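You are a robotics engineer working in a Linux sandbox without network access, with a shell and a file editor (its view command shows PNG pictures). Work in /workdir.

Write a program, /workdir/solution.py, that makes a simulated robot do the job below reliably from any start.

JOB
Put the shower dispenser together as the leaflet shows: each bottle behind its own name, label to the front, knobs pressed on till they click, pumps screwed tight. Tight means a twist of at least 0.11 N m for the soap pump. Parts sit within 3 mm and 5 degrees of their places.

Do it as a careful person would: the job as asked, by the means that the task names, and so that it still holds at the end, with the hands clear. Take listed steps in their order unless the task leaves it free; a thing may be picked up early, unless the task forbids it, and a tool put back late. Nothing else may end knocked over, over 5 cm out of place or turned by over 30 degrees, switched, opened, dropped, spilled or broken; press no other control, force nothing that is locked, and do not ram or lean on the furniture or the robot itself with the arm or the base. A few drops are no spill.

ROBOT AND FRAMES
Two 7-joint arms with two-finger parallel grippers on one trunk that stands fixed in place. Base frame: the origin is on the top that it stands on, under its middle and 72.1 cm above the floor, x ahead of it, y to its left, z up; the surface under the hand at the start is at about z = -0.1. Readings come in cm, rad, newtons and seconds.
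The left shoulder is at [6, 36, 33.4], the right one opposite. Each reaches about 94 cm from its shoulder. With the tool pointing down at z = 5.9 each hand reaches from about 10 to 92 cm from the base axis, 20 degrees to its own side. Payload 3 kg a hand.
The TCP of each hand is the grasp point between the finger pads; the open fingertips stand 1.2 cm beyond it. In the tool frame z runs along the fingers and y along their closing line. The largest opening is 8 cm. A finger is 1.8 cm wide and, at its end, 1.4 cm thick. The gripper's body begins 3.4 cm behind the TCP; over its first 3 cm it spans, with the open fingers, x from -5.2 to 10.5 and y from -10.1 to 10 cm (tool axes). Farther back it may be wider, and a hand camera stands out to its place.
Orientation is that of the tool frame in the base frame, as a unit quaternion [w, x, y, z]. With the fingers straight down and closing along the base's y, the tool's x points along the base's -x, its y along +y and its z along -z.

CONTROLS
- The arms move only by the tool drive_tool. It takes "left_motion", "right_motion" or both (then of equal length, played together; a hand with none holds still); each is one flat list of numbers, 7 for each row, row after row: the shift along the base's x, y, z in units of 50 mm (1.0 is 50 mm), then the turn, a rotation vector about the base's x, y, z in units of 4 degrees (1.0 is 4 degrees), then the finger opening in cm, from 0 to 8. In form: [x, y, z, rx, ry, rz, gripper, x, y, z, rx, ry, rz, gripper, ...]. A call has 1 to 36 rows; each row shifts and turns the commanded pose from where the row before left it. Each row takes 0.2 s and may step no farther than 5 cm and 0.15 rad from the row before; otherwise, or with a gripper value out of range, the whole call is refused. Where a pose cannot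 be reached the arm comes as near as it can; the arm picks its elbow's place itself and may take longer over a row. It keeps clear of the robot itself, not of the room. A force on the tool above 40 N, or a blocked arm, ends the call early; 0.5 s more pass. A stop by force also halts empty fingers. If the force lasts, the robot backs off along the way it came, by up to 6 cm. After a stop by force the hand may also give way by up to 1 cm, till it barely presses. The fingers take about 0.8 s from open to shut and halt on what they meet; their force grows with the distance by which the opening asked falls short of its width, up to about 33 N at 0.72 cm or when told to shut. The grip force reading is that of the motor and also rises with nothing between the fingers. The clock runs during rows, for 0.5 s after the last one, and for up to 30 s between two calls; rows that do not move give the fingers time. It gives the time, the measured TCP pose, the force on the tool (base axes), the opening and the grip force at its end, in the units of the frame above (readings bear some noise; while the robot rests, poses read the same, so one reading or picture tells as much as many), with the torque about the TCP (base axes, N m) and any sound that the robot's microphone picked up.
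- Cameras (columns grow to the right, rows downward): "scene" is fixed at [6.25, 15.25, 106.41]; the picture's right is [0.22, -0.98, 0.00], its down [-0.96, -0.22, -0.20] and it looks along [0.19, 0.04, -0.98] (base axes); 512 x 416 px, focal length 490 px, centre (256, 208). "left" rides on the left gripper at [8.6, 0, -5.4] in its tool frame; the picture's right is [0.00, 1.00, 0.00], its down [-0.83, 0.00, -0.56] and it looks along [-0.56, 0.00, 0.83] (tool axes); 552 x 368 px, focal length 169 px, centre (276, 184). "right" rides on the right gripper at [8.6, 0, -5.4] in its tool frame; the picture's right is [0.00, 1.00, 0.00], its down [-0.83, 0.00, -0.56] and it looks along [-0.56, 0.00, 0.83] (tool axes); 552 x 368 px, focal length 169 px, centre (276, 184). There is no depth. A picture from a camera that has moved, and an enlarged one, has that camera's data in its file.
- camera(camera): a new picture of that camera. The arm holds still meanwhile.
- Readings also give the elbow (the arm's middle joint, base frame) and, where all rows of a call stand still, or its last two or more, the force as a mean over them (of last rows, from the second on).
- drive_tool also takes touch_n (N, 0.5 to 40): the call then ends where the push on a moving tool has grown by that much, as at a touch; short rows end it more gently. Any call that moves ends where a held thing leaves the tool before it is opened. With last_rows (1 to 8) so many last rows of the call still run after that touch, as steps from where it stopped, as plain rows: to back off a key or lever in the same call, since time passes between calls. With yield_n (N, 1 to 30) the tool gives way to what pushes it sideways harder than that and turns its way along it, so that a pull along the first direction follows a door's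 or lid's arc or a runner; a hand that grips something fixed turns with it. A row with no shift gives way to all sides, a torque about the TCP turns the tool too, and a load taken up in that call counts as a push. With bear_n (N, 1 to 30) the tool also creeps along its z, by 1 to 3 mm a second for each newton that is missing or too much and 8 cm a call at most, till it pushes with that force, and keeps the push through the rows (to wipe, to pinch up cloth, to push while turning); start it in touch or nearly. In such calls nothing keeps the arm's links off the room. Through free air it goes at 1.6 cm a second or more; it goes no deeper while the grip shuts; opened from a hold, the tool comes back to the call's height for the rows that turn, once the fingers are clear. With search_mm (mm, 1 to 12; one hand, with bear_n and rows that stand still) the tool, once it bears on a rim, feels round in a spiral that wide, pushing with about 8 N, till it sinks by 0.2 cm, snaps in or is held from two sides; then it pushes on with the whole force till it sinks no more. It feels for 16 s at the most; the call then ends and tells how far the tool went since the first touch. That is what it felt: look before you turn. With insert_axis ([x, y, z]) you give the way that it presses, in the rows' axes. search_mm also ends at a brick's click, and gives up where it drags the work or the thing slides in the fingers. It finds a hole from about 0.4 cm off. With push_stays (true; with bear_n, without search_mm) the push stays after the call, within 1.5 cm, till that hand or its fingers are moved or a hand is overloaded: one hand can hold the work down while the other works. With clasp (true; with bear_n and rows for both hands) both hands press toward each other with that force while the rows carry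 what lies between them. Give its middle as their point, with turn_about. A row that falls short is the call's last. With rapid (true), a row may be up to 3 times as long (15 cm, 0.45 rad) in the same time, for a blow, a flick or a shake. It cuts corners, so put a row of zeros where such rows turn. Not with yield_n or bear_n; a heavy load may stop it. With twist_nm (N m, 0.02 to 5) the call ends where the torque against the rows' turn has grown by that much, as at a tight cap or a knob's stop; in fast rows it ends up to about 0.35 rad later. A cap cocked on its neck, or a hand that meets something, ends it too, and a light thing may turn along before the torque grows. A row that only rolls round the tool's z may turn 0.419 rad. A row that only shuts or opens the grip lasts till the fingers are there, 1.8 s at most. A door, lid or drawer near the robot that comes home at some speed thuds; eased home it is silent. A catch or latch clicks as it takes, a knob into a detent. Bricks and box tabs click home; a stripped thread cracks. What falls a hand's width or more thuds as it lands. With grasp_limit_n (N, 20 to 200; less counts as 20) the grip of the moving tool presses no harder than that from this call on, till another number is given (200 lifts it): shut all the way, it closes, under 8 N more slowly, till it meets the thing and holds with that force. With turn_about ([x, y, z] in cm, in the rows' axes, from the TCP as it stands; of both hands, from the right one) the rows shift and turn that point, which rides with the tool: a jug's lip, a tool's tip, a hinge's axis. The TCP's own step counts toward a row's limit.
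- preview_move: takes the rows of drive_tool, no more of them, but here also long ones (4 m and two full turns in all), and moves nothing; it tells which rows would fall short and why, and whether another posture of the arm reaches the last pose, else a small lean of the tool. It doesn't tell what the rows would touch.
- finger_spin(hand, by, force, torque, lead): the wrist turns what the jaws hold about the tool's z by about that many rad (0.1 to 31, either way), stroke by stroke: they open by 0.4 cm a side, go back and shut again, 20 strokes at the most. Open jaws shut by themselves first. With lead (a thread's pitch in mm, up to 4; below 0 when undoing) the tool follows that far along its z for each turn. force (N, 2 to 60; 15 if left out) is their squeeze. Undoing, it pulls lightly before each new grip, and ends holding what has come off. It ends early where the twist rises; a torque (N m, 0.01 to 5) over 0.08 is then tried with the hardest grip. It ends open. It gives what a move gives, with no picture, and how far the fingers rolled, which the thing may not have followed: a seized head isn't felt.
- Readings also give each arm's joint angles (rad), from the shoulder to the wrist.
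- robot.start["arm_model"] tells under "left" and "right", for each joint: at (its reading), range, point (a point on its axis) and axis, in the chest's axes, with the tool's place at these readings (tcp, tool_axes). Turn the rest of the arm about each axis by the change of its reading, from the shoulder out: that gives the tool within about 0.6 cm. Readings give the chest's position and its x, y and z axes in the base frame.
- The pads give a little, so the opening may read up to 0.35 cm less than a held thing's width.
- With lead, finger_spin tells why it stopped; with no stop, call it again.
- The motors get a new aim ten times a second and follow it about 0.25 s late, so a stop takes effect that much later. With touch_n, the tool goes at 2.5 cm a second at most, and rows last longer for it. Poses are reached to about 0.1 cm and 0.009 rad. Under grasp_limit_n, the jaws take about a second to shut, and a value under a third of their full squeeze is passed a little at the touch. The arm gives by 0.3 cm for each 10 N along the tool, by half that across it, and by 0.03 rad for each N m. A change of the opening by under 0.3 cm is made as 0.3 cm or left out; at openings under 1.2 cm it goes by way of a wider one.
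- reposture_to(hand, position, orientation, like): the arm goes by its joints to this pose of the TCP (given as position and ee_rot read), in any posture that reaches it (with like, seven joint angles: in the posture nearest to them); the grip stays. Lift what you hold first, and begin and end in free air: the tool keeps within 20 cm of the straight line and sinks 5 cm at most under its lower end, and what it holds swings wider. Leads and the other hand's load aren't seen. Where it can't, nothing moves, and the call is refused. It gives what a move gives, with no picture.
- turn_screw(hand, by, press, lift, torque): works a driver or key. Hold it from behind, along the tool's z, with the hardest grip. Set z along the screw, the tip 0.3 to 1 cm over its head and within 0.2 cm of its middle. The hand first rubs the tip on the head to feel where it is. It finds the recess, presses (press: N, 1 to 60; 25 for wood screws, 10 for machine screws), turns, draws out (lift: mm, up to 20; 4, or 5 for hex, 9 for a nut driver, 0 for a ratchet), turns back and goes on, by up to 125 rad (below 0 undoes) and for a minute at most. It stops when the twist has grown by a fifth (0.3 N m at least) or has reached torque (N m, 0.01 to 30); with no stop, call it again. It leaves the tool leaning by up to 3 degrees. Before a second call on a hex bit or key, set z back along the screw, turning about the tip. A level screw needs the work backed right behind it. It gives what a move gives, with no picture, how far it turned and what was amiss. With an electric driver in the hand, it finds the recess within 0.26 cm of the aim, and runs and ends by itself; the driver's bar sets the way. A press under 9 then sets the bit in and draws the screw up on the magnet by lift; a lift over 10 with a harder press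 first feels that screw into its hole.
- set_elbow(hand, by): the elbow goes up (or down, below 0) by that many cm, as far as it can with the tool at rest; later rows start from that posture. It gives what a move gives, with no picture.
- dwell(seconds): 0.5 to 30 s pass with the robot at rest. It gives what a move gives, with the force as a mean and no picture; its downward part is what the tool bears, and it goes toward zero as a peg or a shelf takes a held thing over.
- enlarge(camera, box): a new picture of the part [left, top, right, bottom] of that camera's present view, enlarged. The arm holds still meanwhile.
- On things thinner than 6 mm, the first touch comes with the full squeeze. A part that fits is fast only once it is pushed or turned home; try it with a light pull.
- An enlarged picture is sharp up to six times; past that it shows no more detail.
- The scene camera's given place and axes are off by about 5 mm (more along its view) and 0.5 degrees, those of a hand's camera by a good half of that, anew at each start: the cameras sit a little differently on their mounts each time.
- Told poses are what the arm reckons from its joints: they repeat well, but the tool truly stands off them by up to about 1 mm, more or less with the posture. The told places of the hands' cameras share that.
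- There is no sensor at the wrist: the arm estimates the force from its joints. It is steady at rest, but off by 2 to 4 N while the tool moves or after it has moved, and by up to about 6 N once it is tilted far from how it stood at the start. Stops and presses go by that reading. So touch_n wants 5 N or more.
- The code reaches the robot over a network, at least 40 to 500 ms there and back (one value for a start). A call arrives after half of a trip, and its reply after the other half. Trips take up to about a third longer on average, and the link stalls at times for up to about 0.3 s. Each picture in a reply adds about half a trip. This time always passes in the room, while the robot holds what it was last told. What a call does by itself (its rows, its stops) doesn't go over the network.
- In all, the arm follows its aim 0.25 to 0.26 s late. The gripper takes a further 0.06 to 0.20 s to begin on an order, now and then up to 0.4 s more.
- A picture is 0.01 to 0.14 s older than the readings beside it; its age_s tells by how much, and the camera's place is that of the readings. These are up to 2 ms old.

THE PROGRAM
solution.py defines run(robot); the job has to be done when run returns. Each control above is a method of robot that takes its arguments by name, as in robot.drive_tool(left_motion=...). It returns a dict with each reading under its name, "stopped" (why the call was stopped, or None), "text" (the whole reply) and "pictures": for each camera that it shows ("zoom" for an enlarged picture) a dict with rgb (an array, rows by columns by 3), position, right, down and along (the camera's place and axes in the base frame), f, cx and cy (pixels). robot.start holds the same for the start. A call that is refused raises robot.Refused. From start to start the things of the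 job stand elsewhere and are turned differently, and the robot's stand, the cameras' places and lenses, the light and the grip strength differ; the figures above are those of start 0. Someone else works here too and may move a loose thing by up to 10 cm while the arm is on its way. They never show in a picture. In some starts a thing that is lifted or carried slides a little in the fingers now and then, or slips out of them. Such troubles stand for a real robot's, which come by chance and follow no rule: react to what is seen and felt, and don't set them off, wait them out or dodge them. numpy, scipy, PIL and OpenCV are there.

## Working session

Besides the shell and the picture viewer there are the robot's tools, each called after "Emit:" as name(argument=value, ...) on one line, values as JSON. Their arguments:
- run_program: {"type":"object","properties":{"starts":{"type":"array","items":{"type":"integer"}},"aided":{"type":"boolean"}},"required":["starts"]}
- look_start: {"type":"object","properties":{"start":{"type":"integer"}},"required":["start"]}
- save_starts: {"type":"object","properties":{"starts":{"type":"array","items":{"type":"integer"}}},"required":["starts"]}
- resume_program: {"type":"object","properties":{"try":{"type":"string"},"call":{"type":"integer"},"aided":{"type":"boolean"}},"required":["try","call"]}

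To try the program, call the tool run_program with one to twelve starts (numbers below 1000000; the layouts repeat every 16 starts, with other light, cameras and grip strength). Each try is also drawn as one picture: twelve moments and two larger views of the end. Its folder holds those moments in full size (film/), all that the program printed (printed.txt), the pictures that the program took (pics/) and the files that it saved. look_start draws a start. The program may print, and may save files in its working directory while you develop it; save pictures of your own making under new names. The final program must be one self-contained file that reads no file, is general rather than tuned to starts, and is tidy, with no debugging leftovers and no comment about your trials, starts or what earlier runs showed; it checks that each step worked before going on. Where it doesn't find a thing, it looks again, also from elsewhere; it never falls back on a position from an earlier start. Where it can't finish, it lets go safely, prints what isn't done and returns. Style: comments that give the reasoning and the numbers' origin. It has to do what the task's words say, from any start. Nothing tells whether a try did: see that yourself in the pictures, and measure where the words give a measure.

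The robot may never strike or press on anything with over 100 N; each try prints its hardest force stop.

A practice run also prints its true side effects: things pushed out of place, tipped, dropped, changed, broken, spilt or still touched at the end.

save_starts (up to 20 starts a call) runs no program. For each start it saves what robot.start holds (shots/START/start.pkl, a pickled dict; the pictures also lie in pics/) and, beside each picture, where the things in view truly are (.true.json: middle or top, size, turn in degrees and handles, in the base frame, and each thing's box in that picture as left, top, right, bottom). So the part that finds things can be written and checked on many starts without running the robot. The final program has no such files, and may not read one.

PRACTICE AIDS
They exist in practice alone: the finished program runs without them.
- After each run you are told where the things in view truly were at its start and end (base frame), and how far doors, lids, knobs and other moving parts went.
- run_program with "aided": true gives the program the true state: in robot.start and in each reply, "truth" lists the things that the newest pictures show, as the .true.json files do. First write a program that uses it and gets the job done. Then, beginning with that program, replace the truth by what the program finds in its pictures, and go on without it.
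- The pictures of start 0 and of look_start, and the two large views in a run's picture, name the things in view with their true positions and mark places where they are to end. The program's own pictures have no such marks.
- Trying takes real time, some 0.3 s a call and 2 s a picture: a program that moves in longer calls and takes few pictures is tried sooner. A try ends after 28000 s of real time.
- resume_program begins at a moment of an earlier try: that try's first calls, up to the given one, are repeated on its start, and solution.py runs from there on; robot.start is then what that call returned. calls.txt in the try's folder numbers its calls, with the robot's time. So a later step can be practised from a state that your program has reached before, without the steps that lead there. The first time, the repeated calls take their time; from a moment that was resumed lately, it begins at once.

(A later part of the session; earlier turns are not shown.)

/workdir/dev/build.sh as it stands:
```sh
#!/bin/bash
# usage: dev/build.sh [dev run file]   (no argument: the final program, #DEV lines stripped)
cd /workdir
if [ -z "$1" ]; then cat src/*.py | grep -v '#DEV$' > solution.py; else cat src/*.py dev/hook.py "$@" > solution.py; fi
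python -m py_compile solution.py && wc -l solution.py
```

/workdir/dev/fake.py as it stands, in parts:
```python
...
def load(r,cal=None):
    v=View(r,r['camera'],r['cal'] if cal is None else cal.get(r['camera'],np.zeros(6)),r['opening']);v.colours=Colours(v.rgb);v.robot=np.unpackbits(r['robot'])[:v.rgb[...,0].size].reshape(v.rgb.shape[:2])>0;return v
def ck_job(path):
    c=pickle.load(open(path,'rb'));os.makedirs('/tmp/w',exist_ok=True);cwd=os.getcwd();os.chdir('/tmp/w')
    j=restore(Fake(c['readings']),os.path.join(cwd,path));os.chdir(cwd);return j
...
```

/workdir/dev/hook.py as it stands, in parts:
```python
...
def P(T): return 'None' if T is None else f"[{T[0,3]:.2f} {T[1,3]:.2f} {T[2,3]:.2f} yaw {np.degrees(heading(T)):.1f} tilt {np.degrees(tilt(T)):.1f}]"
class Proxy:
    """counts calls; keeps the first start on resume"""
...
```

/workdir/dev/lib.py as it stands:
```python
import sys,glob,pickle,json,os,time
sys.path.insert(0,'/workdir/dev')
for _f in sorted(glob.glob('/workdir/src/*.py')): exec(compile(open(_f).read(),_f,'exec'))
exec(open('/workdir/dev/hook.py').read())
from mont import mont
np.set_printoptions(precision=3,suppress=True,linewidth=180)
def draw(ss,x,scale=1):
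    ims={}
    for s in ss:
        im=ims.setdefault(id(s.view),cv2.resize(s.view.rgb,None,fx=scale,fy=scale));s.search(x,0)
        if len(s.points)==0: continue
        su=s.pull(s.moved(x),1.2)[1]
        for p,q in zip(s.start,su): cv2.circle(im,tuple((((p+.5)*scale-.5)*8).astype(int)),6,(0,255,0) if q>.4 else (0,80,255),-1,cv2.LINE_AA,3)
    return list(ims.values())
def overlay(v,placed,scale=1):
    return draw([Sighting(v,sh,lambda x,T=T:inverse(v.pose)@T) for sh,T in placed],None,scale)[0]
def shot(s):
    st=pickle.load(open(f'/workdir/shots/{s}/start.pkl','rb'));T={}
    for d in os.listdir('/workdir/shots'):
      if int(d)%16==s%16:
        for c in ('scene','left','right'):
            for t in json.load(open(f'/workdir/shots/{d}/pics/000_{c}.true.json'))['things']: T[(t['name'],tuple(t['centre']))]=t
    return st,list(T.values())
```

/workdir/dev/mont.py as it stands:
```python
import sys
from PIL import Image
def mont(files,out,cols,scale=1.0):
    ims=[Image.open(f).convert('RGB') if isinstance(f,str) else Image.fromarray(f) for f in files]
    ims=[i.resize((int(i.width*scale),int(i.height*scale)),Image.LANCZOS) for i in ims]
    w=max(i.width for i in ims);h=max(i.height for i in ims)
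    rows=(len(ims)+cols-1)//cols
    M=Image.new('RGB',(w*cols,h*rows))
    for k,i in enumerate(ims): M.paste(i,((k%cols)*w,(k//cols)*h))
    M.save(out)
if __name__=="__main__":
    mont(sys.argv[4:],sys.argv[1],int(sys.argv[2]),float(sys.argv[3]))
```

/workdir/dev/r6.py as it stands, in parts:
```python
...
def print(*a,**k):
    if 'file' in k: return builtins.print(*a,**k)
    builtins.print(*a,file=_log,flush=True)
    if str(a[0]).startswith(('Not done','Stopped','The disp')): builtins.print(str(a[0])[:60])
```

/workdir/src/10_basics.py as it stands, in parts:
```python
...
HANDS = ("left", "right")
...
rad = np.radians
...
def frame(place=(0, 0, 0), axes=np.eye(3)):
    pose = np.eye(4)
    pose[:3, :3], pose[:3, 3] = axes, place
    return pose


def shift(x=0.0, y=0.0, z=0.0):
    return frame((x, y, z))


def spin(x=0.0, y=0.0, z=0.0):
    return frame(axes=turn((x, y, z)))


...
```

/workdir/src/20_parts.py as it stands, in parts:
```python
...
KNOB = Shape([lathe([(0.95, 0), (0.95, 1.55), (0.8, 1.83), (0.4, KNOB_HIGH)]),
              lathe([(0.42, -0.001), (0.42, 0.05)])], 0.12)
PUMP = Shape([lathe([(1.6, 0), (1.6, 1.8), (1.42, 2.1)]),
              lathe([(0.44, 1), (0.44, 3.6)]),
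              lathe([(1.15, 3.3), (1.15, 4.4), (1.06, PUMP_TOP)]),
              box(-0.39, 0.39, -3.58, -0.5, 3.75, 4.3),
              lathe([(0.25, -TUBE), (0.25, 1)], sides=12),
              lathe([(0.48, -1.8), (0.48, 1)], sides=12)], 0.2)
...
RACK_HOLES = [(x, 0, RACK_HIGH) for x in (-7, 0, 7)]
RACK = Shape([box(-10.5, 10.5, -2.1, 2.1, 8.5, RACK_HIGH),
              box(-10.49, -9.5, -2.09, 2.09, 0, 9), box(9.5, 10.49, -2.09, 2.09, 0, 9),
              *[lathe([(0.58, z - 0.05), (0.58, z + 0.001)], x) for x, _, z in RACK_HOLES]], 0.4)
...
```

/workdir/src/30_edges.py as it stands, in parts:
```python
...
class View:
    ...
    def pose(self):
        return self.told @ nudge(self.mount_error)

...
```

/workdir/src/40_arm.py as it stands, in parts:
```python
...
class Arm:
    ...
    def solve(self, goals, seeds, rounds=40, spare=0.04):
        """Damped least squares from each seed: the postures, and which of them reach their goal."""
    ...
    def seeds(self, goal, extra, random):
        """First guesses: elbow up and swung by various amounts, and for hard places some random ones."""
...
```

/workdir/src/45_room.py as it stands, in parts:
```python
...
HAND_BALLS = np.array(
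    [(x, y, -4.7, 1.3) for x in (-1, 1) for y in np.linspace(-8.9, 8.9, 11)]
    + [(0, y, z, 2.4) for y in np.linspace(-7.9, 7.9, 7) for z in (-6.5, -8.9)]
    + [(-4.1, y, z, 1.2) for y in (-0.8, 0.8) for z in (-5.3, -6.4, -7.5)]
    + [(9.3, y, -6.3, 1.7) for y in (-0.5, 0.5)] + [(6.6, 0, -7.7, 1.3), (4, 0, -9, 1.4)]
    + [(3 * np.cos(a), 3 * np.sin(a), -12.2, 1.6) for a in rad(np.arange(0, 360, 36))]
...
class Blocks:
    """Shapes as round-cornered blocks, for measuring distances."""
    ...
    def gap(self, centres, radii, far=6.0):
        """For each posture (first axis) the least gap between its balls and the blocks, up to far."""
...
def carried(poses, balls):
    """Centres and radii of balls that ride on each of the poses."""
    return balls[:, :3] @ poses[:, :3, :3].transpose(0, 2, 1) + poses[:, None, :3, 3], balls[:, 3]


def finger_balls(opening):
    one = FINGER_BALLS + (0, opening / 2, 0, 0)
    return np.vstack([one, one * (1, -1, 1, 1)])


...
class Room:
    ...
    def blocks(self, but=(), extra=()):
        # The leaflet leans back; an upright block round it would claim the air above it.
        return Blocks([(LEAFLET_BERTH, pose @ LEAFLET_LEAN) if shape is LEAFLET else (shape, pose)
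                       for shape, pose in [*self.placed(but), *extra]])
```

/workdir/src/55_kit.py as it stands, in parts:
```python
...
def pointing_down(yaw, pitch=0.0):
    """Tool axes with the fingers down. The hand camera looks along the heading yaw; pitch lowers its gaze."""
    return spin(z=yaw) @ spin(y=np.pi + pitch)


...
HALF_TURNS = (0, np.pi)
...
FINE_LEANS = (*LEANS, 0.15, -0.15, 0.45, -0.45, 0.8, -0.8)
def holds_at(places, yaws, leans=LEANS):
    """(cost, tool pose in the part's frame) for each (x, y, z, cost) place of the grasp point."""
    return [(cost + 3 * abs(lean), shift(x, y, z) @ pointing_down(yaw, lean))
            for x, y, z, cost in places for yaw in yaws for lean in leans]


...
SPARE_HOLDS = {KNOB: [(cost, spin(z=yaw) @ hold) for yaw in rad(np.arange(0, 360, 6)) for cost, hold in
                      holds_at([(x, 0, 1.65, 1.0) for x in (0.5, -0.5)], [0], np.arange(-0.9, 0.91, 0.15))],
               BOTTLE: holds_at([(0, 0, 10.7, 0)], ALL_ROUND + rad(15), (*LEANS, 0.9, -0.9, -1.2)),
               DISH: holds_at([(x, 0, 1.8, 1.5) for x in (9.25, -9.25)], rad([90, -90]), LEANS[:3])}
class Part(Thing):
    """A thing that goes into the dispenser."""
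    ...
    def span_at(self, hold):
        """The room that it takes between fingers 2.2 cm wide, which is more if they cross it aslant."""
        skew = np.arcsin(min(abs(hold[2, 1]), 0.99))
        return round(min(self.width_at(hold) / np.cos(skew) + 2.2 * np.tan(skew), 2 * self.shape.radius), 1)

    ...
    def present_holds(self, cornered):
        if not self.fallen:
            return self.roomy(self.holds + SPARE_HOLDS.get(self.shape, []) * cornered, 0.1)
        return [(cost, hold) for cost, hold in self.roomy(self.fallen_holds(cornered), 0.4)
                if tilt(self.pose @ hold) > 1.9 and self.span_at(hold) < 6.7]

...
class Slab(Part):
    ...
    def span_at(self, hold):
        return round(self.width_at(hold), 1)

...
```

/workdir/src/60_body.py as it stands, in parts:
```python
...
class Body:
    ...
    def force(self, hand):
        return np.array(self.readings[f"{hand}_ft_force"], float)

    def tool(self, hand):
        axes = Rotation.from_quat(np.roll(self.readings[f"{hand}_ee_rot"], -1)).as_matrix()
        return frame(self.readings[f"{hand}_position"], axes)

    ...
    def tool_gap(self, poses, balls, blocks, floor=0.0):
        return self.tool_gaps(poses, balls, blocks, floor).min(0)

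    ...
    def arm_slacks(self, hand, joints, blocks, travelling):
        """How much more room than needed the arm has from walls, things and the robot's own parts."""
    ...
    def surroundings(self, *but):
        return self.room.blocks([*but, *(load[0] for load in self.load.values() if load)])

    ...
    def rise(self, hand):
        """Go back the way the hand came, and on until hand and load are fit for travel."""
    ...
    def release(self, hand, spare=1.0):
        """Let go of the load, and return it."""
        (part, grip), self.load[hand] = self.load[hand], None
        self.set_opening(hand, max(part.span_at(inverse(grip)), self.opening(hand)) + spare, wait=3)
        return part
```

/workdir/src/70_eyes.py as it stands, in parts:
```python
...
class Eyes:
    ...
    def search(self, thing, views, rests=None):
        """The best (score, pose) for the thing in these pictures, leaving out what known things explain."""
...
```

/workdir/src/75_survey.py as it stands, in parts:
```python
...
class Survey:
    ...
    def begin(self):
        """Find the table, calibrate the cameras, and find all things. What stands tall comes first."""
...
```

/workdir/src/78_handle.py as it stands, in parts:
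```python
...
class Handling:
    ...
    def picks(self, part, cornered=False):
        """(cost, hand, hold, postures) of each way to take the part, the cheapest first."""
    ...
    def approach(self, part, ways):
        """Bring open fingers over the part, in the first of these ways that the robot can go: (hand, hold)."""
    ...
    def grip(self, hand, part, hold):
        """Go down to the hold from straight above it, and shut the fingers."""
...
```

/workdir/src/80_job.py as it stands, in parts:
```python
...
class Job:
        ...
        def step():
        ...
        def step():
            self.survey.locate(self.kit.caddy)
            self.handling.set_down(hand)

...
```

```bash
cd /workdir/dev && ls ../runs/047_start211/ck_t* | head -8; cat maps.py | head -30; cat > /tmp/t3.py <<'EOF'
from fake import *
import lib
j=ck_job(sys.argv[1]);H=j.handling;b=j.body
part=j.kit.parts[int(sys.argv[2])]
if part.pose is None: part.pose=part.last_pose
print(P(part.pose),part.askew,part.fallen,'rack',P(j.kit.rack.pose),'table',P(j.room.table),j.room.width)
holds=part.present_holds(True);goals=np.array([part.pose@h for _,h in holds]);blocks=b.surroundings(part)
body=b.tool_gap(goals,HAND_BALLS,blocks);fing=b.tool_gap(goals,finger_balls(part.span_at(holds[0][1])+H.GAPE),blocks)
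print(len(holds),(body>.5).sum(),(fing>0).sum(),((body>.5)&(fing>0)).sum())
ok=np.flatnonzero((body>.5)&(fing>0))
for k in ok[np.argsort(-body[ok])][:int(sys.argv[3])]:
    r=[]
    for h in HANDS:
        a=b.arms[h];q,g=a.solve(goals[k],a.seeds(goals[k],30,b.random))
        if g.any():
            s=b.arm_slacks(h,q[g],blocks,False);m=s.min(0).argmax();r.append((h,int(g.sum()),int(s[:,m].argmin()),round(s[:,m].min(),1)))
    print(P(goals[k]),goals[k][:3,2].round(2),round(body[k],1),round(fing[k],1),r)
print(len(H.picks(part)))
EOF
python /tmp/t3.py $(ls ../runs/047_start211/ck_t[5-7]* | head -1) 6 12
```

```text
../runs/047_start211/ck_t110.pkl
../runs/047_start211/ck_t232.pkl
../runs/047_start211/ck_t417.pkl
../runs/047_start211/ck_t474.pkl
../runs/047_start211/ck_t491.pkl
../runs/047_start211/ck_t508.pkl
../runs/047_start211/ck_t525.pkl
../runs/047_start211/ck_t542.pkl
from fake import *
def topmap(j,extra=(),S=4):
    im=np.full((100*S,150*S,3),235,np.uint8)
    px=lambda p:np.c_[(75-p[:,1])*S,(85-p[:,0])*S].astype(np.int32)
    def poly(pts,c,fill=True):
        h=cv2.convexHull(px(pts)); cv2.fillConvexPoly(im,h,c) if fill else cv2.polylines(im,[h],True,c)
    poly(apply(j.room.table,box(-TABLE_DEEP,0,-j.room.width/2,j.room.width/2,0,1)),(190,215,230))
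    for sh,T in j.body.fixed:
        if sh is not BOOM:
            for s in sh.solids: poly(apply(T,s),(150,150,150))
    for t in j.kit.things:
        if t.pose is not None:
            c={'teal':(150,150,0),'pink':(180,100,220),'orange':(0,120,240),'dark':(40,40,40),'pale':(255,255,255),'wood':(60,110,150),'print':(200,200,200)}[t.colour]
            for s in t.shape.solids: poly(apply(t.pose,s),c);poly(apply(t.pose,s),(90,90,90),False)
    for sh,T in extra:
        for s in sh.solids: poly(apply(T,s),(0,0,255),False)
    return im
if __name__=='__main__':
    ims=[]
    for s in range(16):
        j=fake_job(s);im=topmap(j,S=3);cv2.putText(im,str(s),(5,20),0,.7,(0,0,0),2);ims.append(im);print(s,P(j.kit.caddy.pose),P(j.kit.dish.pose),[a.shoulder for a in j.body.arms.values()])
    cv2.imwrite('/tmp/maps.png',np.vstack([np.hstack(ims[i:i+4]) for i in range(0,16,4)]))Traceback (most recent call last):
  File "/tmp/t3.py", line 1, in <module>
    from fake import *
ModuleNotFoundError: No module named 'fake'
```

View /workdir/runs/047_start211/film.png

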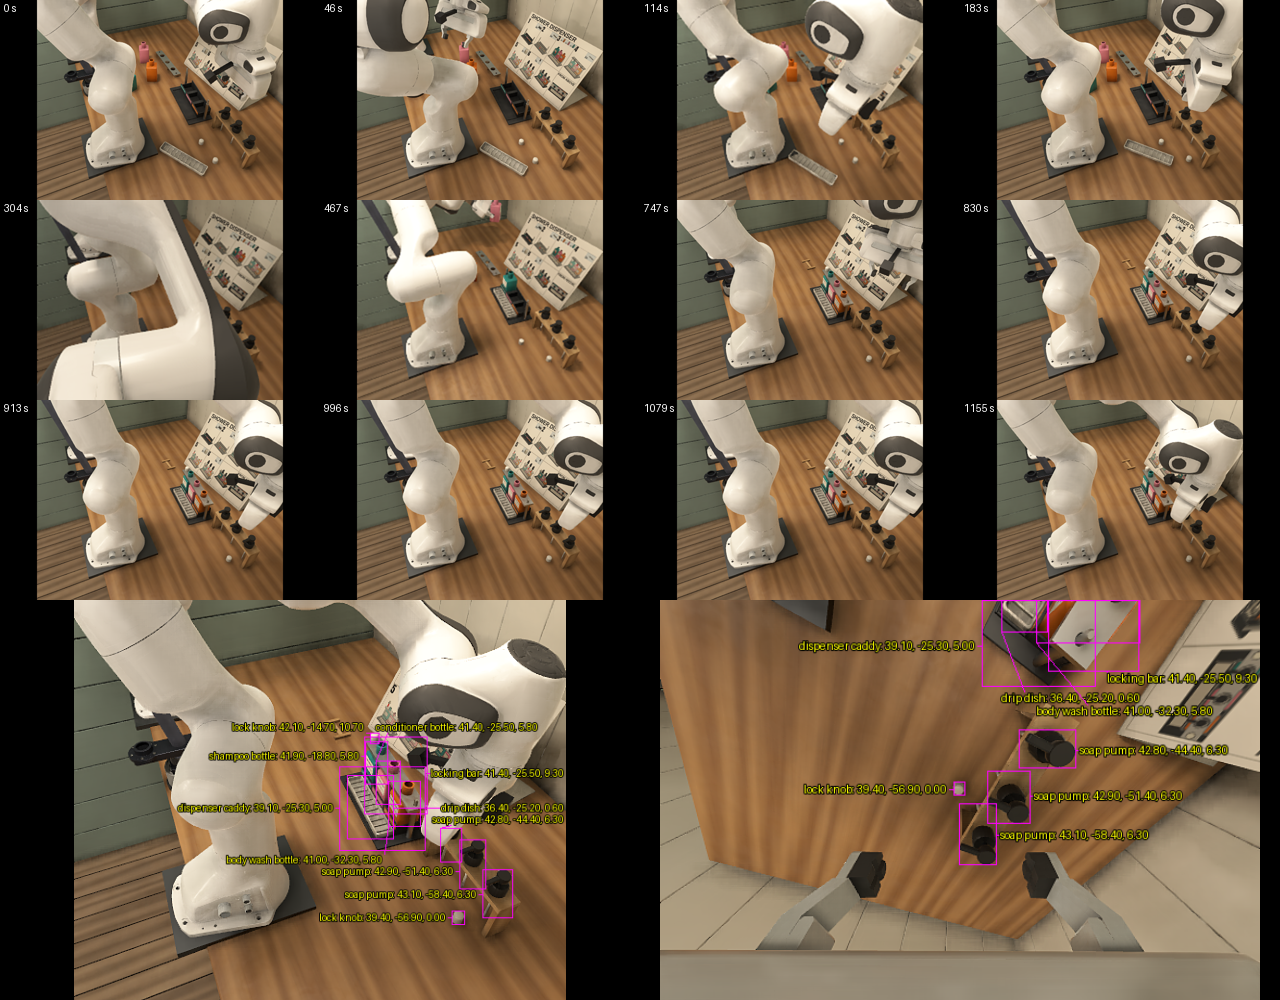

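```bash
cd /workdir/dev && cp /tmp/t3.py why.py; python why.py ../runs/047_start211/ck_t508.pkl 6 14
```

```text
[39.32 -56.94 -0.83 yaw 0.3 tilt 0.0] False False rack [43.88 -51.36 -0.82 yaw -88.1 tilt 0.0] table [77.90 -22.14 0.00 yaw 1.0 tilt 0.0] 148
1956 2 1782 2
[38.82 -56.94 0.82 yaw -179.7 tilt 154.2] [ 0.43  0.   -0.9 ] 0.6 0.2 [('right', 31, 3, np.float64(3.4))]
[38.82 -56.99 0.82 yaw -173.7 tilt 154.2] [ 0.43  0.05 -0.9 ] 0.5 0.2 [('right', 27, 3, np.float64(3.3))]
0
```

```bash
cd /workdir && cat > dev/r7.py <<'EOF'
def run(robot):
    j=Job(Proxy(robot));j.survey.begin();H=j.handling;b=j.body;k=j.kit
    r=Part('rack',RACK,'wood',[np.eye(4)],np.pi,4.2,holds_at([(x,0,9.3,0) for x in(9.7,-9.7)],HALF_TURNS,FINE_LEANS),[shift(z=50)],1)
    r.pose=k.rack.pose
    ps=H.picks(r);builtins.print(len(ps))
    hand,hold=H.approach(r,ps);H.grip(hand,r,hold)
    for _ in range(2):
        x=b.step(hand,2*r.pose[:3,1]*np.sign(r.pose[0,1]),speed=1.5,touch_n=8.)
        builtins.print(x['stopped'],b.tool(hand)[:3,3],b.force(hand))
        if x['stopped']: break
    b.release(hand);b.rise(hand)
EOF
dev/build.sh dev/r7.py
```

```text
3004 solution.py
```

Emit:
run_program(starts=[3], aided=true)

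```text
start 3: the program ran to its end; ended at 85 s after 54 calls; force stops 0; side effects: none; picture: runs/048_start3/film.png
truly, at the start (base frame, cm): dispenser caddy middle [39.1, -25.3, 5.6], turned -94.0 degrees; drip dish middle [23.6, -50.3, 0.4], turned -57.0 degrees; shampoo bottle middle [16.3, -5.7, 5.6], turned -70.0 degrees; conditioner bottle middle [30.5, 14.1, 5.6], turned -106.0 degrees; body wash bottle middle [29.0, -2.5, 5.6], turned -113.0 degrees; locking bar middle [41.3, 6.2, 0.9], turned -87.0 degrees; lock knob middle [33.4, -46.6, 0.6], turned -102.0 degrees; lock knob middle [34.2, -55.7, 0.6], turned -62.0 degrees; soap pump middle [42.8, -44.5, 6.9], turned -89.0 degrees; soap pump middle [42.9, -51.5, 6.9], turned -89.0 degrees; soap pump middle [43.1, -58.4, 6.9], turned -89.0 degrees; leaflet middle [63.2, -15.7, 12.9], turned -80.0 degrees
truly, at the end (base frame, cm): dispenser caddy middle [39.1, -25.3, 5.6], turned -94.0 degrees; drip dish middle [23.6, -50.3, 0.4], turned -57.0 degrees; shampoo bottle middle [16.3, -5.7, 5.6], turned -70.0 degrees; conditioner bottle middle [30.5, 14.1, 5.6], turned -106.0 degrees; body wash bottle middle [29.0, -2.5, 5.6], turned -113.0 degrees; locking bar middle [41.3, 6.2, 0.9], turned -87.0 degrees; lock knob middle [33.4, -46.6, 0.6], turned -102.0 degrees; lock knob middle [34.2, -55.7, 0.6], turned -62.0 degrees; soap pump middle [42.8, -44.5, 6.9], turned -89.0 degrees; soap pump middle [42.9, -51.5, 6.9], turned -89.0 degrees; soap pump middle [43.1, -58.4, 6.9], turned -89.0 degrees; leaflet middle [63.2, -15.7, 12.9], turned -80.0 degrees
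12
stopped in row 2 (right hand): the force on the tool changed by as much as was asked; the commanded pose now lies on the row's line, as far along as the tool got [ 44.07 -61.12   9.06] [-1.2 -2.2  0.3]
```

```bash
cd /workdir/dev; cat > /tmp/t4.py <<'EOF'
from fake import *
placed=[(RACK,np.eye(4))]+[(PUMP,frame(h)) for h in RACK_HOLES]
def gaps(poses,balls,blocks):
    c,r=carried(poses,balls);return np.minimum((c[...,2]-r).min(1),blocks.gap(c,r))
def table(holds,dip,blocks,gape=1.4):
    H=np.array(holds)
    for d in (2,2.5,3,3.5,4,4.5,5,5.5,6):
        row=[]
        for u in (0,1.5,3.5,5.5,7,8.5,10,12):
            g=shift(u,-d)@H
            f=gaps(g,finger_balls(1.9+gape),blocks)>0
            g=g[f]
            row.append(np.minimum(gaps(g,HAND_BALLS,blocks),gaps(shift(z=dip)@g,HAND_BALLS,blocks)).max() if len(g) else -9)
        builtins.print(d,np.round(row,1))
old=[h for _,h in SPARE_HOLDS[KNOB]]
new=[shift(z=1.25)@pointing_down(yaw,lean)@shift(x,0,-.65) for yaw in rad(np.arange(0,360,6)) for lean in np.arange(-1.1,1.11,.1) for x in(-.5,.5)]
B=Blocks(placed)
builtins.print('old');table(old,2.25,B)
builtins.print('old low');table(old,.4,B)
builtins.print('new low');table(new,.4,B)
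builtins.print('new low no pumps');table(new,.4,Blocks(placed[:1]))
EOF
PYTHONPATH=$PYTHONPATH:. python /tmp/t4.py
```

```text
old
2 [-1.  -0.9  0.5 -0.9 -1.4 -2.   0.3  0.6]
2.5 [-0.7 -0.7  0.5 -0.7 -0.8 -0.9  0.5  0.9]
3 [-0.2 -0.2  0.5 -0.2 -0.2 -0.2  0.5  1.3]
3.5 [-0.1 -0.1  0.5 -0.1 -0.1 -0.1  0.5  1.5]
4 [-0.1 -0.1  0.6  0.  -0.1 -0.1  0.7  1.5]
4.5 [0.1 0.2 0.8 0.3 0.1 0.2 0.9 1.5]
5 [0.5 0.6 1.  0.6 0.5 0.6 1.1 1.5]
5.5 [1.  1.1 1.3 1.1 1.  1.1 1.3 1.6]
6 [1.4 1.6 1.6 1.6 1.4 1.6 1.6 1.8]
old low
2 [-1.1 -0.6  0.5 -0.9 -1.2 -2.   0.3  0.6]
2.5 [-0.7 -0.7  0.5 -0.7 -0.9 -0.7  0.5  0.9]
3 [-0.2 -0.2  0.5 -0.2 -0.2 -0.2  0.5  1.3]
3.5 [-0.1 -0.1  0.5 -0.1 -0.1 -0.1  0.6  1.5]
4 [-0.1 -0.   0.6  0.1 -0.1 -0.   0.8  1.5]
4.5 [0.3 0.3 0.8 0.3 0.3 0.3 1.1 1.5]
5 [0.8 0.8 0.9 0.8 0.8 0.8 1.3 1.7]
5.5 [1.3 1.3 1.3 1.3 1.3 1.3 1.5 1.7]
6 [1.6 1.6 1.6 1.6 1.6 1.6 1.6 1.8]
new low
2 [-0.9 -0.5  0.5 -0.5 -1.1 -0.8  0.4  0.9]
2.5 [-0.4 -0.4  0.7 -0.4 -0.5 -0.5  0.4  1.1]
3 [-0.2 -0.2  0.9 -0.2 -0.2 -0.2  0.7  1.5]
3.5 [-0.1 -0.1  0.9 -0.1 -0.1 -0.1  0.7  1.6]
4 [0.4 0.4 0.9 0.4 0.4 0.4 0.9 1.9]
4.5 [0.9 0.9 0.9 0.9 0.9 0.9 1.1 2. ]
5 [1.  1.  1.  1.  1.  1.  1.2 2.1]
5.5 [1.2 1.2 1.2 1.2 1.2 1.2 1.4 2.2]
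6 [1.7 1.7 1.7 1.7 1.7 1.7 1.7 2.3]
new low no pumps
2 [ 1.5  1.4  1.4  1.4  0.4 -0.3  1.4  1.8]
2.5 [1.6 1.6 1.6 1.6 1.1 1.1 1.6 1.8]
3 [1.6 1.6 1.6 1.6 1.4 1.4 1.6 1.8]
3.5 [1.8 1.8 1.8 1.8 1.8 1.8 1.8 1.9]
4 [1.8 1.8 1.8 1.8 1.8 1.8 1.8 2.1]
4.5 [1.8 1.8 1.8 1.8 1.8 1.8 1.8 2.3]
5 [1.8 1.8 1.8 1.8 1.8 1.8 1.8 2.3]
5.5 [1.8 1.8 1.8 1.8 1.8 1.9 2.1 2.3]
6 [1.9 1.9 1.9 1.9 2.  2.1 2.3 2.4]
```

```bash
cd /workdir/dev && sed -i '/^builtins.print(.old/,$d; s/for d in (2,2.5,3,3.5,4,4.5,5,5.5,6)/for d in (0,.5,1,1.5,2,2.5,3,3.5,4.5)/' /tmp/t4.py; cat >> /tmp/t4.py <<'EOF'
B=Blocks(placed[:1]+[(s,p@spin(z=np.pi/2)) for s,p in placed[1:]])
builtins.print('old turned');table(old,2.25,B)
builtins.print('new turned');table(new,2.25,B)
builtins.print('new no pumps');table(new,2.25,Blocks(placed[:1]))
ly=[shift(z=1.55)@pointing_down(yaw,lean) for yaw in rad(np.arange(0,360,8)) for lean in np.arange(-1,1.01,.125)]
builtins.print('lying turned');table(ly,2.25,B,2)
EOF
PYTHONPATH=$PYTHONPATH:. python /tmp/t4.py
```

```text
old turned
0 [-1.2 -1.5 -0.7 -1.8 -1.4 -1.3 -0.7 -0.1]
0.5 [-1.2 -1.2 -0.5 -1.3 -1.5 -1.5 -0.7 -0.1]
1 [-1.2 -1.  -0.7 -1.1 -1.4 -1.6 -0.8 -0.1]
1.5 [-1.1 -1.  -0.5 -1.  -1.6 -2.1 -0.7 -0.1]
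2 [-1.  -0.8 -0.3 -0.8 -1.3 -2.  -0.3  0.2]
2.5 [-0.6 -0.4  0.1 -0.4 -0.8 -0.5  0.1  0.5]
3 [-0.1  0.1  0.5  0.1 -0.2 -0.   0.5  0.9]
3.5 [0.3 0.5 0.5 0.5 0.3 0.5 0.5 1.4]
4.5 [0.5 0.5 0.5 0.5 0.5 0.5 0.5 1.5]
new turned
0 [-0.9 -1.4 -0.5 -1.1 -1.6 -1.3 -0.6  0.2]
0.5 [-0.5 -0.5 -0.5 -0.5 -1.5 -1.7 -0.5  0.2]
1 [-0.5 -0.5 -0.4 -0.5 -1.5 -1.7 -0.5  0.2]
1.5 [-0.5 -0.4 -0.  -0.4 -1.1 -1.9 -0.   0.2]
2 [-0.2  0.   0.2  0.  -0.6 -1.2  0.2  0.3]
2.5 [0.2 0.2 0.2 0.2 0.1 0.1 0.2 0.7]
3 [0.2 0.2 0.3 0.2 0.2 0.2 0.3 1. ]
3.5 [0.2 0.3 0.8 0.3 0.2 0.2 0.8 1.4]
4.5 [0.9 0.9 0.9 0.9 0.9 0.9 0.9 1.6]
new no pumps
0 [ 0.2  0.2  0.2 -0.5 -0.7 -0.5  0.3  1.8]
0.5 [ 0.4  0.4  0.4  0.1 -0.7 -1.7  0.6  1.8]
1 [ 0.9  0.9  0.9  0.7 -0.9 -0.5  0.9  1.8]
1.5 [ 0.9  0.9  0.9  0.9 -1.1 -0.6  0.9  1.8]
2 [ 1.4  1.4  1.4  1.4 -0.6 -0.6  1.4  1.8]
2.5 [1.6 1.6 1.6 1.6 1.1 1.1 1.6 1.8]
3 [1.6 1.6 1.6 1.6 1.1 1.1 1.6 1.8]
3.5 [1.8 1.8 1.8 1.8 1.8 1.8 1.8 1.9]
4.5 [1.8 1.8 1.8 1.8 1.8 1.8 1.8 2.3]
lying turned
0 [-1.3 -1.1 -1.9 -1.6 -1.5 -1.3 -0.9 -0.2]
0.5 [-1.3 -1.  -1.9 -1.4 -1.5 -1.3 -0.8 -0.2]
1 [-1.2 -0.8 -0.7 -1.  -1.5 -1.3 -0.7 -0.2]
1.5 [-1.  -0.7 -0.2 -0.6 -1.6 -2.2 -0.4 -0.2]
2 [-0.5 -0.3 -0.2 -0.2 -1.5 -0.5 -0.2 -0.2]
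2.5 [-0.2 -0.2 -0.2 -0.2 -0.7 -0.2 -0.2  0. ]
3 [-0.2 -0.2 -0.1 -0.2 -0.2 -0.2 -0.2  0.5]
3.5 [-0.2 -0.2  0.3 -0.1 -0.2 -0.2  0.3  0.8]
4.5 [0.5 0.6 0.6 0.6 0.5 0.6 0.6 1.4]
```

```bash
cd /workdir && python - <<'EOF'
import glob,re
for r in '027 028 031 034 035 039 041 042 043 044'.split():
    for d in sorted(glob.glob(f'runs/{r}_start*')):
        try: L=open(d+'/trace.txt').read().split('\n');G=open(d+'/log.txt').read().split('\n')
        except: continue
        calls={int(l.split()[0]):i for i,l in enumerate(L) if l and l.split()[0].isdigit() and not l.startswith(' ')}
        for i,g in enumerate(G):
            if 'slipped out' in g and G[i+1].startswith('TROUBLE'):
                n=int(G[i+1].split()[-1]);l=L[calls[n]]
                mv=re.search(r"motion': \(\[(.*?)\]",l);pos=re.search(r'-> (\[.*?\])',l)[1]
                key=g.split(':')[0].split()[-1]
                tr=[x for x in L[calls[n]:calls[n]+22] if 'TRUTH' in x and key in x]
                print(d[5:].replace('_start','.'),key,l.split()[2][:5],round(float(mv[1].split(',')[2])) if mv else '',[round(v) for v in eval(pos)],tr[-1].split('[')[1] if tr else '')
EOF
```

```text
027.10 dish drive 19 [23, -49, 15] 
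027.5 dish drive -15 [53, -61, 11] 
027.5 dish drive 16 [53, -59, 19] 54.6, -59.2, 17.8] -102.0 0
027.9 bottle drive 14 [-24, 10, 23] -25.6, 20.1, 2.3] 140.0 91
028.10 dish drive 2 [18, -51, 3] 
028.10 dish drive 19 [25, -60, 18] 28.8, -51.9, 0.0] -119.0 0
028.6 dish drive 4 [29, -45, 7] 
028.6 dish drive 2 [22, -59, 4] 23.8, -54.8, 0.5] -45.0 0
028.7 bottle drive 14 [18, 6, 21] 13.2, 17.0, 5.1] -80.0 0
031.10 bottle drive 13 [19, 9, 19] 25.7, 15.8, 1.9] -46.0 89
031.4 bottle drive 13 [20, 11, 27] 19.5, 22.7, 2.6] 114.0 90
031.7 bottle drive 17 [14, 6, 30] 30.0, 22.4, 1.8] -113.0 90
035.39 dish drive -3 [29, -21, 4] 
035.42 bottle drive 3 [19, 10, 14] 
035.42 bottle drive 18 [19, 10, 21] 25.0, 11.5, 2.2] -69.0 90
035.42 bottle drive -10 [46, -76, 14] 53.6, -81.7, 2.2] -19.0 90
035.42 bottle repos  [52, -46, 29] 48.4, -67.2, 2.2] 3.0 90
039.103 knob repos  [58, -38, 31] 43.1, -67.2, 0.9] -34.0 88
039.103 knob repos  [48, -57, 20] 60.0, -59.6, 0.9] -124.0 88
039.104 dish drive 16 [27, -36, 9] 
039.105 bottle drive 14 [49, -56, 21] 46.5, -47.3, 1.7] 114.0 90
039.108 bottle drive 14 [36, 22, 14] 35.1, 23.5, 5.0] -105.0 0
039.111 dish repos  [38, -17, 19] 31.8, -24.3, 0.2] 121.0 0
039.111 bottle drive 16 [21, 11, 19] 31.7, 18.4, 2.0] -46.0 90
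041.112 dish drive -12 [36, 25, 11] 39.7, 28.1, 4.0] 78.0 18
041.112 dish drive -3 [35, 33, 4] 
041.116 dish repos  [38, -18, 26] 40.9, -13.5, 4.7] 100.0 6
041.117 dish drive -15 [40, 21, 5] 48.6, 24.1, 0.4] -164.0 0
041.117 dish drive 2 [49, 22, 3] 
041.117 dish drive -12 [25, -23, 7] 25.8, -22.7, 2.4] -73.0 90
041.124 knob drive 2 [24, -46, 4] 
043.1003 dish repos  [58, 36, 34] 58.8, 38.8, 0.0] 11.0 0
043.1005 dish drive 13 [25, -17, 12] 
043.1005 bar repos  [54, 17, 39] 55.4, 15.6, -0.4] 121.0 0
043.1009 dish drive 2 [20, 10, 3] 
043.1009 bottle drive 3 [28, 64, 13] 
044.1016 dish drive 12 [31, -18, 18] 31.1, -18.8, 0.6] 127.0 12
044.1022 bottle drive -18 [37, -6, 20] 44.4, -18.7, 2.4] 103.0 90
044.1022 bottle drive -18 [37, -6, 28] 37.2, -5.0, 5.8] -68.0 0
044.1022 bottle drive -14 [54, 33, 26] 56.3, 49.0, 2.4] -112.0 90
044.1022 bottle drive -10 [54, 34, 15] 64.7, 31.7, 2.4] -87.0 90
044.1022 bottle drive -11 [52, 43, 9] 54.4, 52.3, 2.4] -172.0 90
044.1022 bottle repos  [53, 48, 21] 60.1, 56.7, 2.4] -74.0 90
```

```bash
cd /workdir && ls runs/047_start208/v*exam* | sed -n 7,12p; ls runs/047_start210/v*exam* | sed -n 13,18p;  python dev/mont.py /tmp/m.png 3 0.8 $(ls runs/047_start208/v*exam* | sed -n 7,9p) $(ls runs/047_start210/v*exam* | sed -n '1,3p;13,15p'); grep -B22 -m1 "examined shampoo" runs/047_start208/log.txt | grep trial | sort -k10 -n | tail -4;  grep -B22 -m1 "examined condi" runs/047_start210/log.txt | grep trial | sort -k10 -n | tail -3
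```

```text
runs/047_start208/v020_exam.jpg
runs/047_start208/v021_exam.jpg
runs/047_start208/v022_exam.jpg
runs/047_start208/v024_exam.jpg
runs/047_start208/v025_exam.jpg
runs/047_start208/v026_exam.jpg
runs/047_start210/v035_exam.jpg
runs/047_start210/v036_exam.jpg
runs/047_start210/v037_exam.jpg
runs/047_start210/v038_exam.jpg
runs/047_start210/v039_exam.jpg
runs/047_start210/v040_exam.jpg
      trial [41.86 34.79 8.80 yaw 1.7 tilt 166.6] 0.75 0.52
      trial [41.86 34.79 8.80 yaw 91.3 tilt 166.4] 0.75 0.52
      trial [41.86 34.79 8.80 yaw -88.7 tilt 166.5] 0.75 0.53
      trial [41.86 34.79 8.80 yaw 91.3 tilt 166.5] 0.75 0.53
      trial [42.94 -20.25 2.36 yaw -80.8 tilt 19.4] 0.79 0.33
      trial [42.94 -20.25 2.36 yaw -80.8 tilt 19.4] 0.79 0.33
      trial [42.94 -20.25 2.36 yaw 9.1 tilt 19.4] 0.79 0.33
```

View /tmp/m.png

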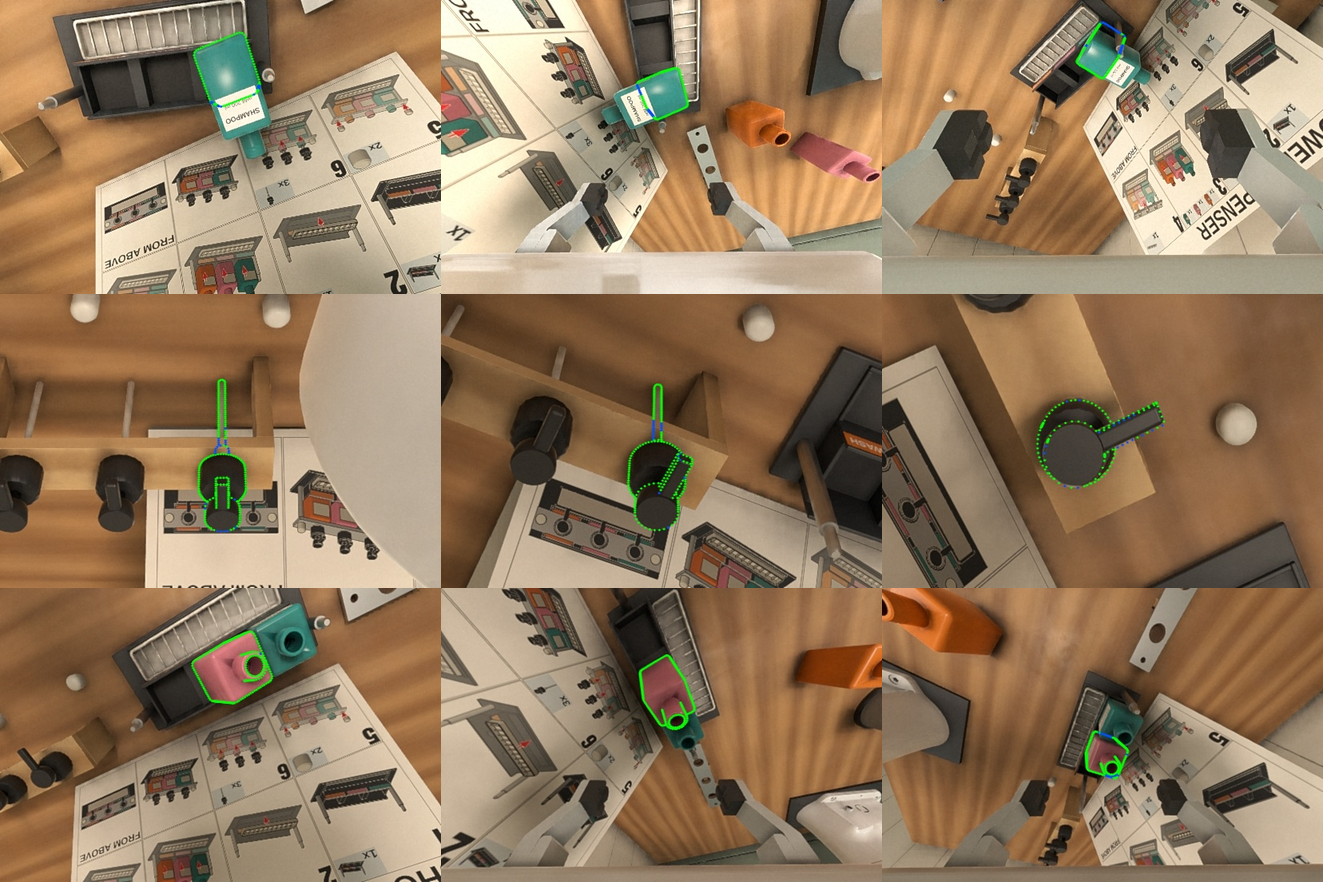

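```bash
cd /workdir/dev && sed -n '1,/^class Thing/p' ../src/50_find.py; cat > /tmp/t5.py <<'EOF'
from fake import *
import lib
rows=[]
for f,pose in ((sorted(glob.glob('../runs/047_start210/ex_4*.pkl'))[0],None),(sorted(glob.glob('../runs/047_start210/ex_??.pkl'))[0],None)):
    n=int(f.split('_')[-1][:-4]);d=os.path.dirname(f)
    j=ck_job(f'{d}/ck_x{n}.pkl')
    i,guess,vs=pickle.load(open(f,'rb'));vs=[load(v) for v in vs];part=j.kit.parts[i]
    rows.append(np.hstack([cv2.resize((255*v.colours[part.colour]).astype(np.uint8),(420,280)) for v in vs]))
cv2.imwrite('/tmp/m.png',np.vstack(rows))
EOF
PYTHONPATH=$PYTHONPATH:. python /tmp/t5.py; grep "^find" ../runs/047_start210/log.txt | head -14
```

```text
# ---------------------------------------------------------------------------
# Finding things by colour and outline
# ---------------------------------------------------------------------------

# Hues as (log red/green, log green/blue). Taken against the wooden top they hardly change with
# the light or the camera.
WOOD_HUE = np.array([0.34, 0.44])
HUES = {"wood": (0, 0), "grey": (-0.27, -0.33), "teal": (-0.85, -0.33), "pink": (0.22, -0.45), "orange": (0.3, 0.12)}
BOTTLE_NAMES = {"teal": "shampoo", "pink": "conditioner", "orange": "body wash"}     # plates and bottles match
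TABLE_WIDE, TABLE_DEEP = 152, 83


class Colours:
    """How much each pixel of a picture looks like wood, a bottle, a pale part or a dark one (0 to 1)."""

    def __init__(self, rgb):
        logs = np.log(cv2.GaussianBlur(rgb.astype(np.float32), (0, 0), 0.8) + 4)
        light, hue = logs.mean(2), logs[..., :2] - logs[..., 1:]
        wood_hue, wood_light = WOOD_HUE, np.median(light)
        for within in (0.17, 0.08):
            wood = np.linalg.norm(hue[::3, ::3] - wood_hue, axis=2) < within
            if wood.mean() > 0.03:
                wood_hue, wood_light = np.median(hue[::3, ::3][wood], 0), np.median(light[::3, ::3][wood])
        away = np.array([np.sum((hue - np.float32(wood_hue + h)) ** 2, 2) for h in HUES.values()])
        odds = np.exp((away.min(0) - away) / 0.02)
        self.maps = dict(zip(HUES, odds / odds.sum(0)))
        light = light - wood_light
        self.maps["pale"] = self.maps["grey"] * np.clip((light + 0.4) / 0.3, 0, 1)
        # Near black the hue is mostly noise and reflection.
        self.maps["dark"] = np.maximum(self.maps["grey"] * np.clip((0.2 - light) / 0.3, 0, 1),
                                       np.clip((-0.8 - light) / 0.3, 0, 1))
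        self.maps["print"] = 1 - self.maps["wood"]

    def __getitem__(self, name):
        return self.maps[name]


class Thing:
find leaflet 0.34 [52.17 -26.82 -0.00 yaw -79.5 tilt 0.0]
find caddy 0.69 [40.62 -20.07 -0.04 yaw -81.3 tilt 0.0]
find shampoo bottle 0.53 [23.39 5.80 -0.55 yaw 19.8 tilt 0.0]
find conditioner bottle 0.65 [25.97 16.94 -0.54 yaw 23.7 tilt 0.0]
find body wash bottle 0.7 [15.74 -12.88 -0.55 yaw 73.2 tilt 0.0]
find locking bar 0.55 [39.43 8.08 0.35 yaw 96.3 tilt 0.0]
find drip dish 0.68 [29.32 -40.67 -0.53 yaw 104.8 tilt 0.0]
find first pump 0.5 [46.63 -48.43 8.88 yaw -82.9 tilt 0.0]
find second pump 0.49 [47.34 -55.35 8.86 yaw -85.2 tilt 0.0]
find third pump 0.0 None
find leaflet 0.61 [58.03 -25.22 -0.54 yaw -80.6 tilt 0.0]
find caddy 0.82 [40.52 -19.83 -0.52 yaw -81.5 tilt 0.0]
find shampoo bottle 0.53 [23.40 5.78 -0.52 yaw 21.7 tilt 0.0]
find conditioner bottle 0.66 [26.09 16.94 -0.51 yaw 110.4 tilt 0.0]
```

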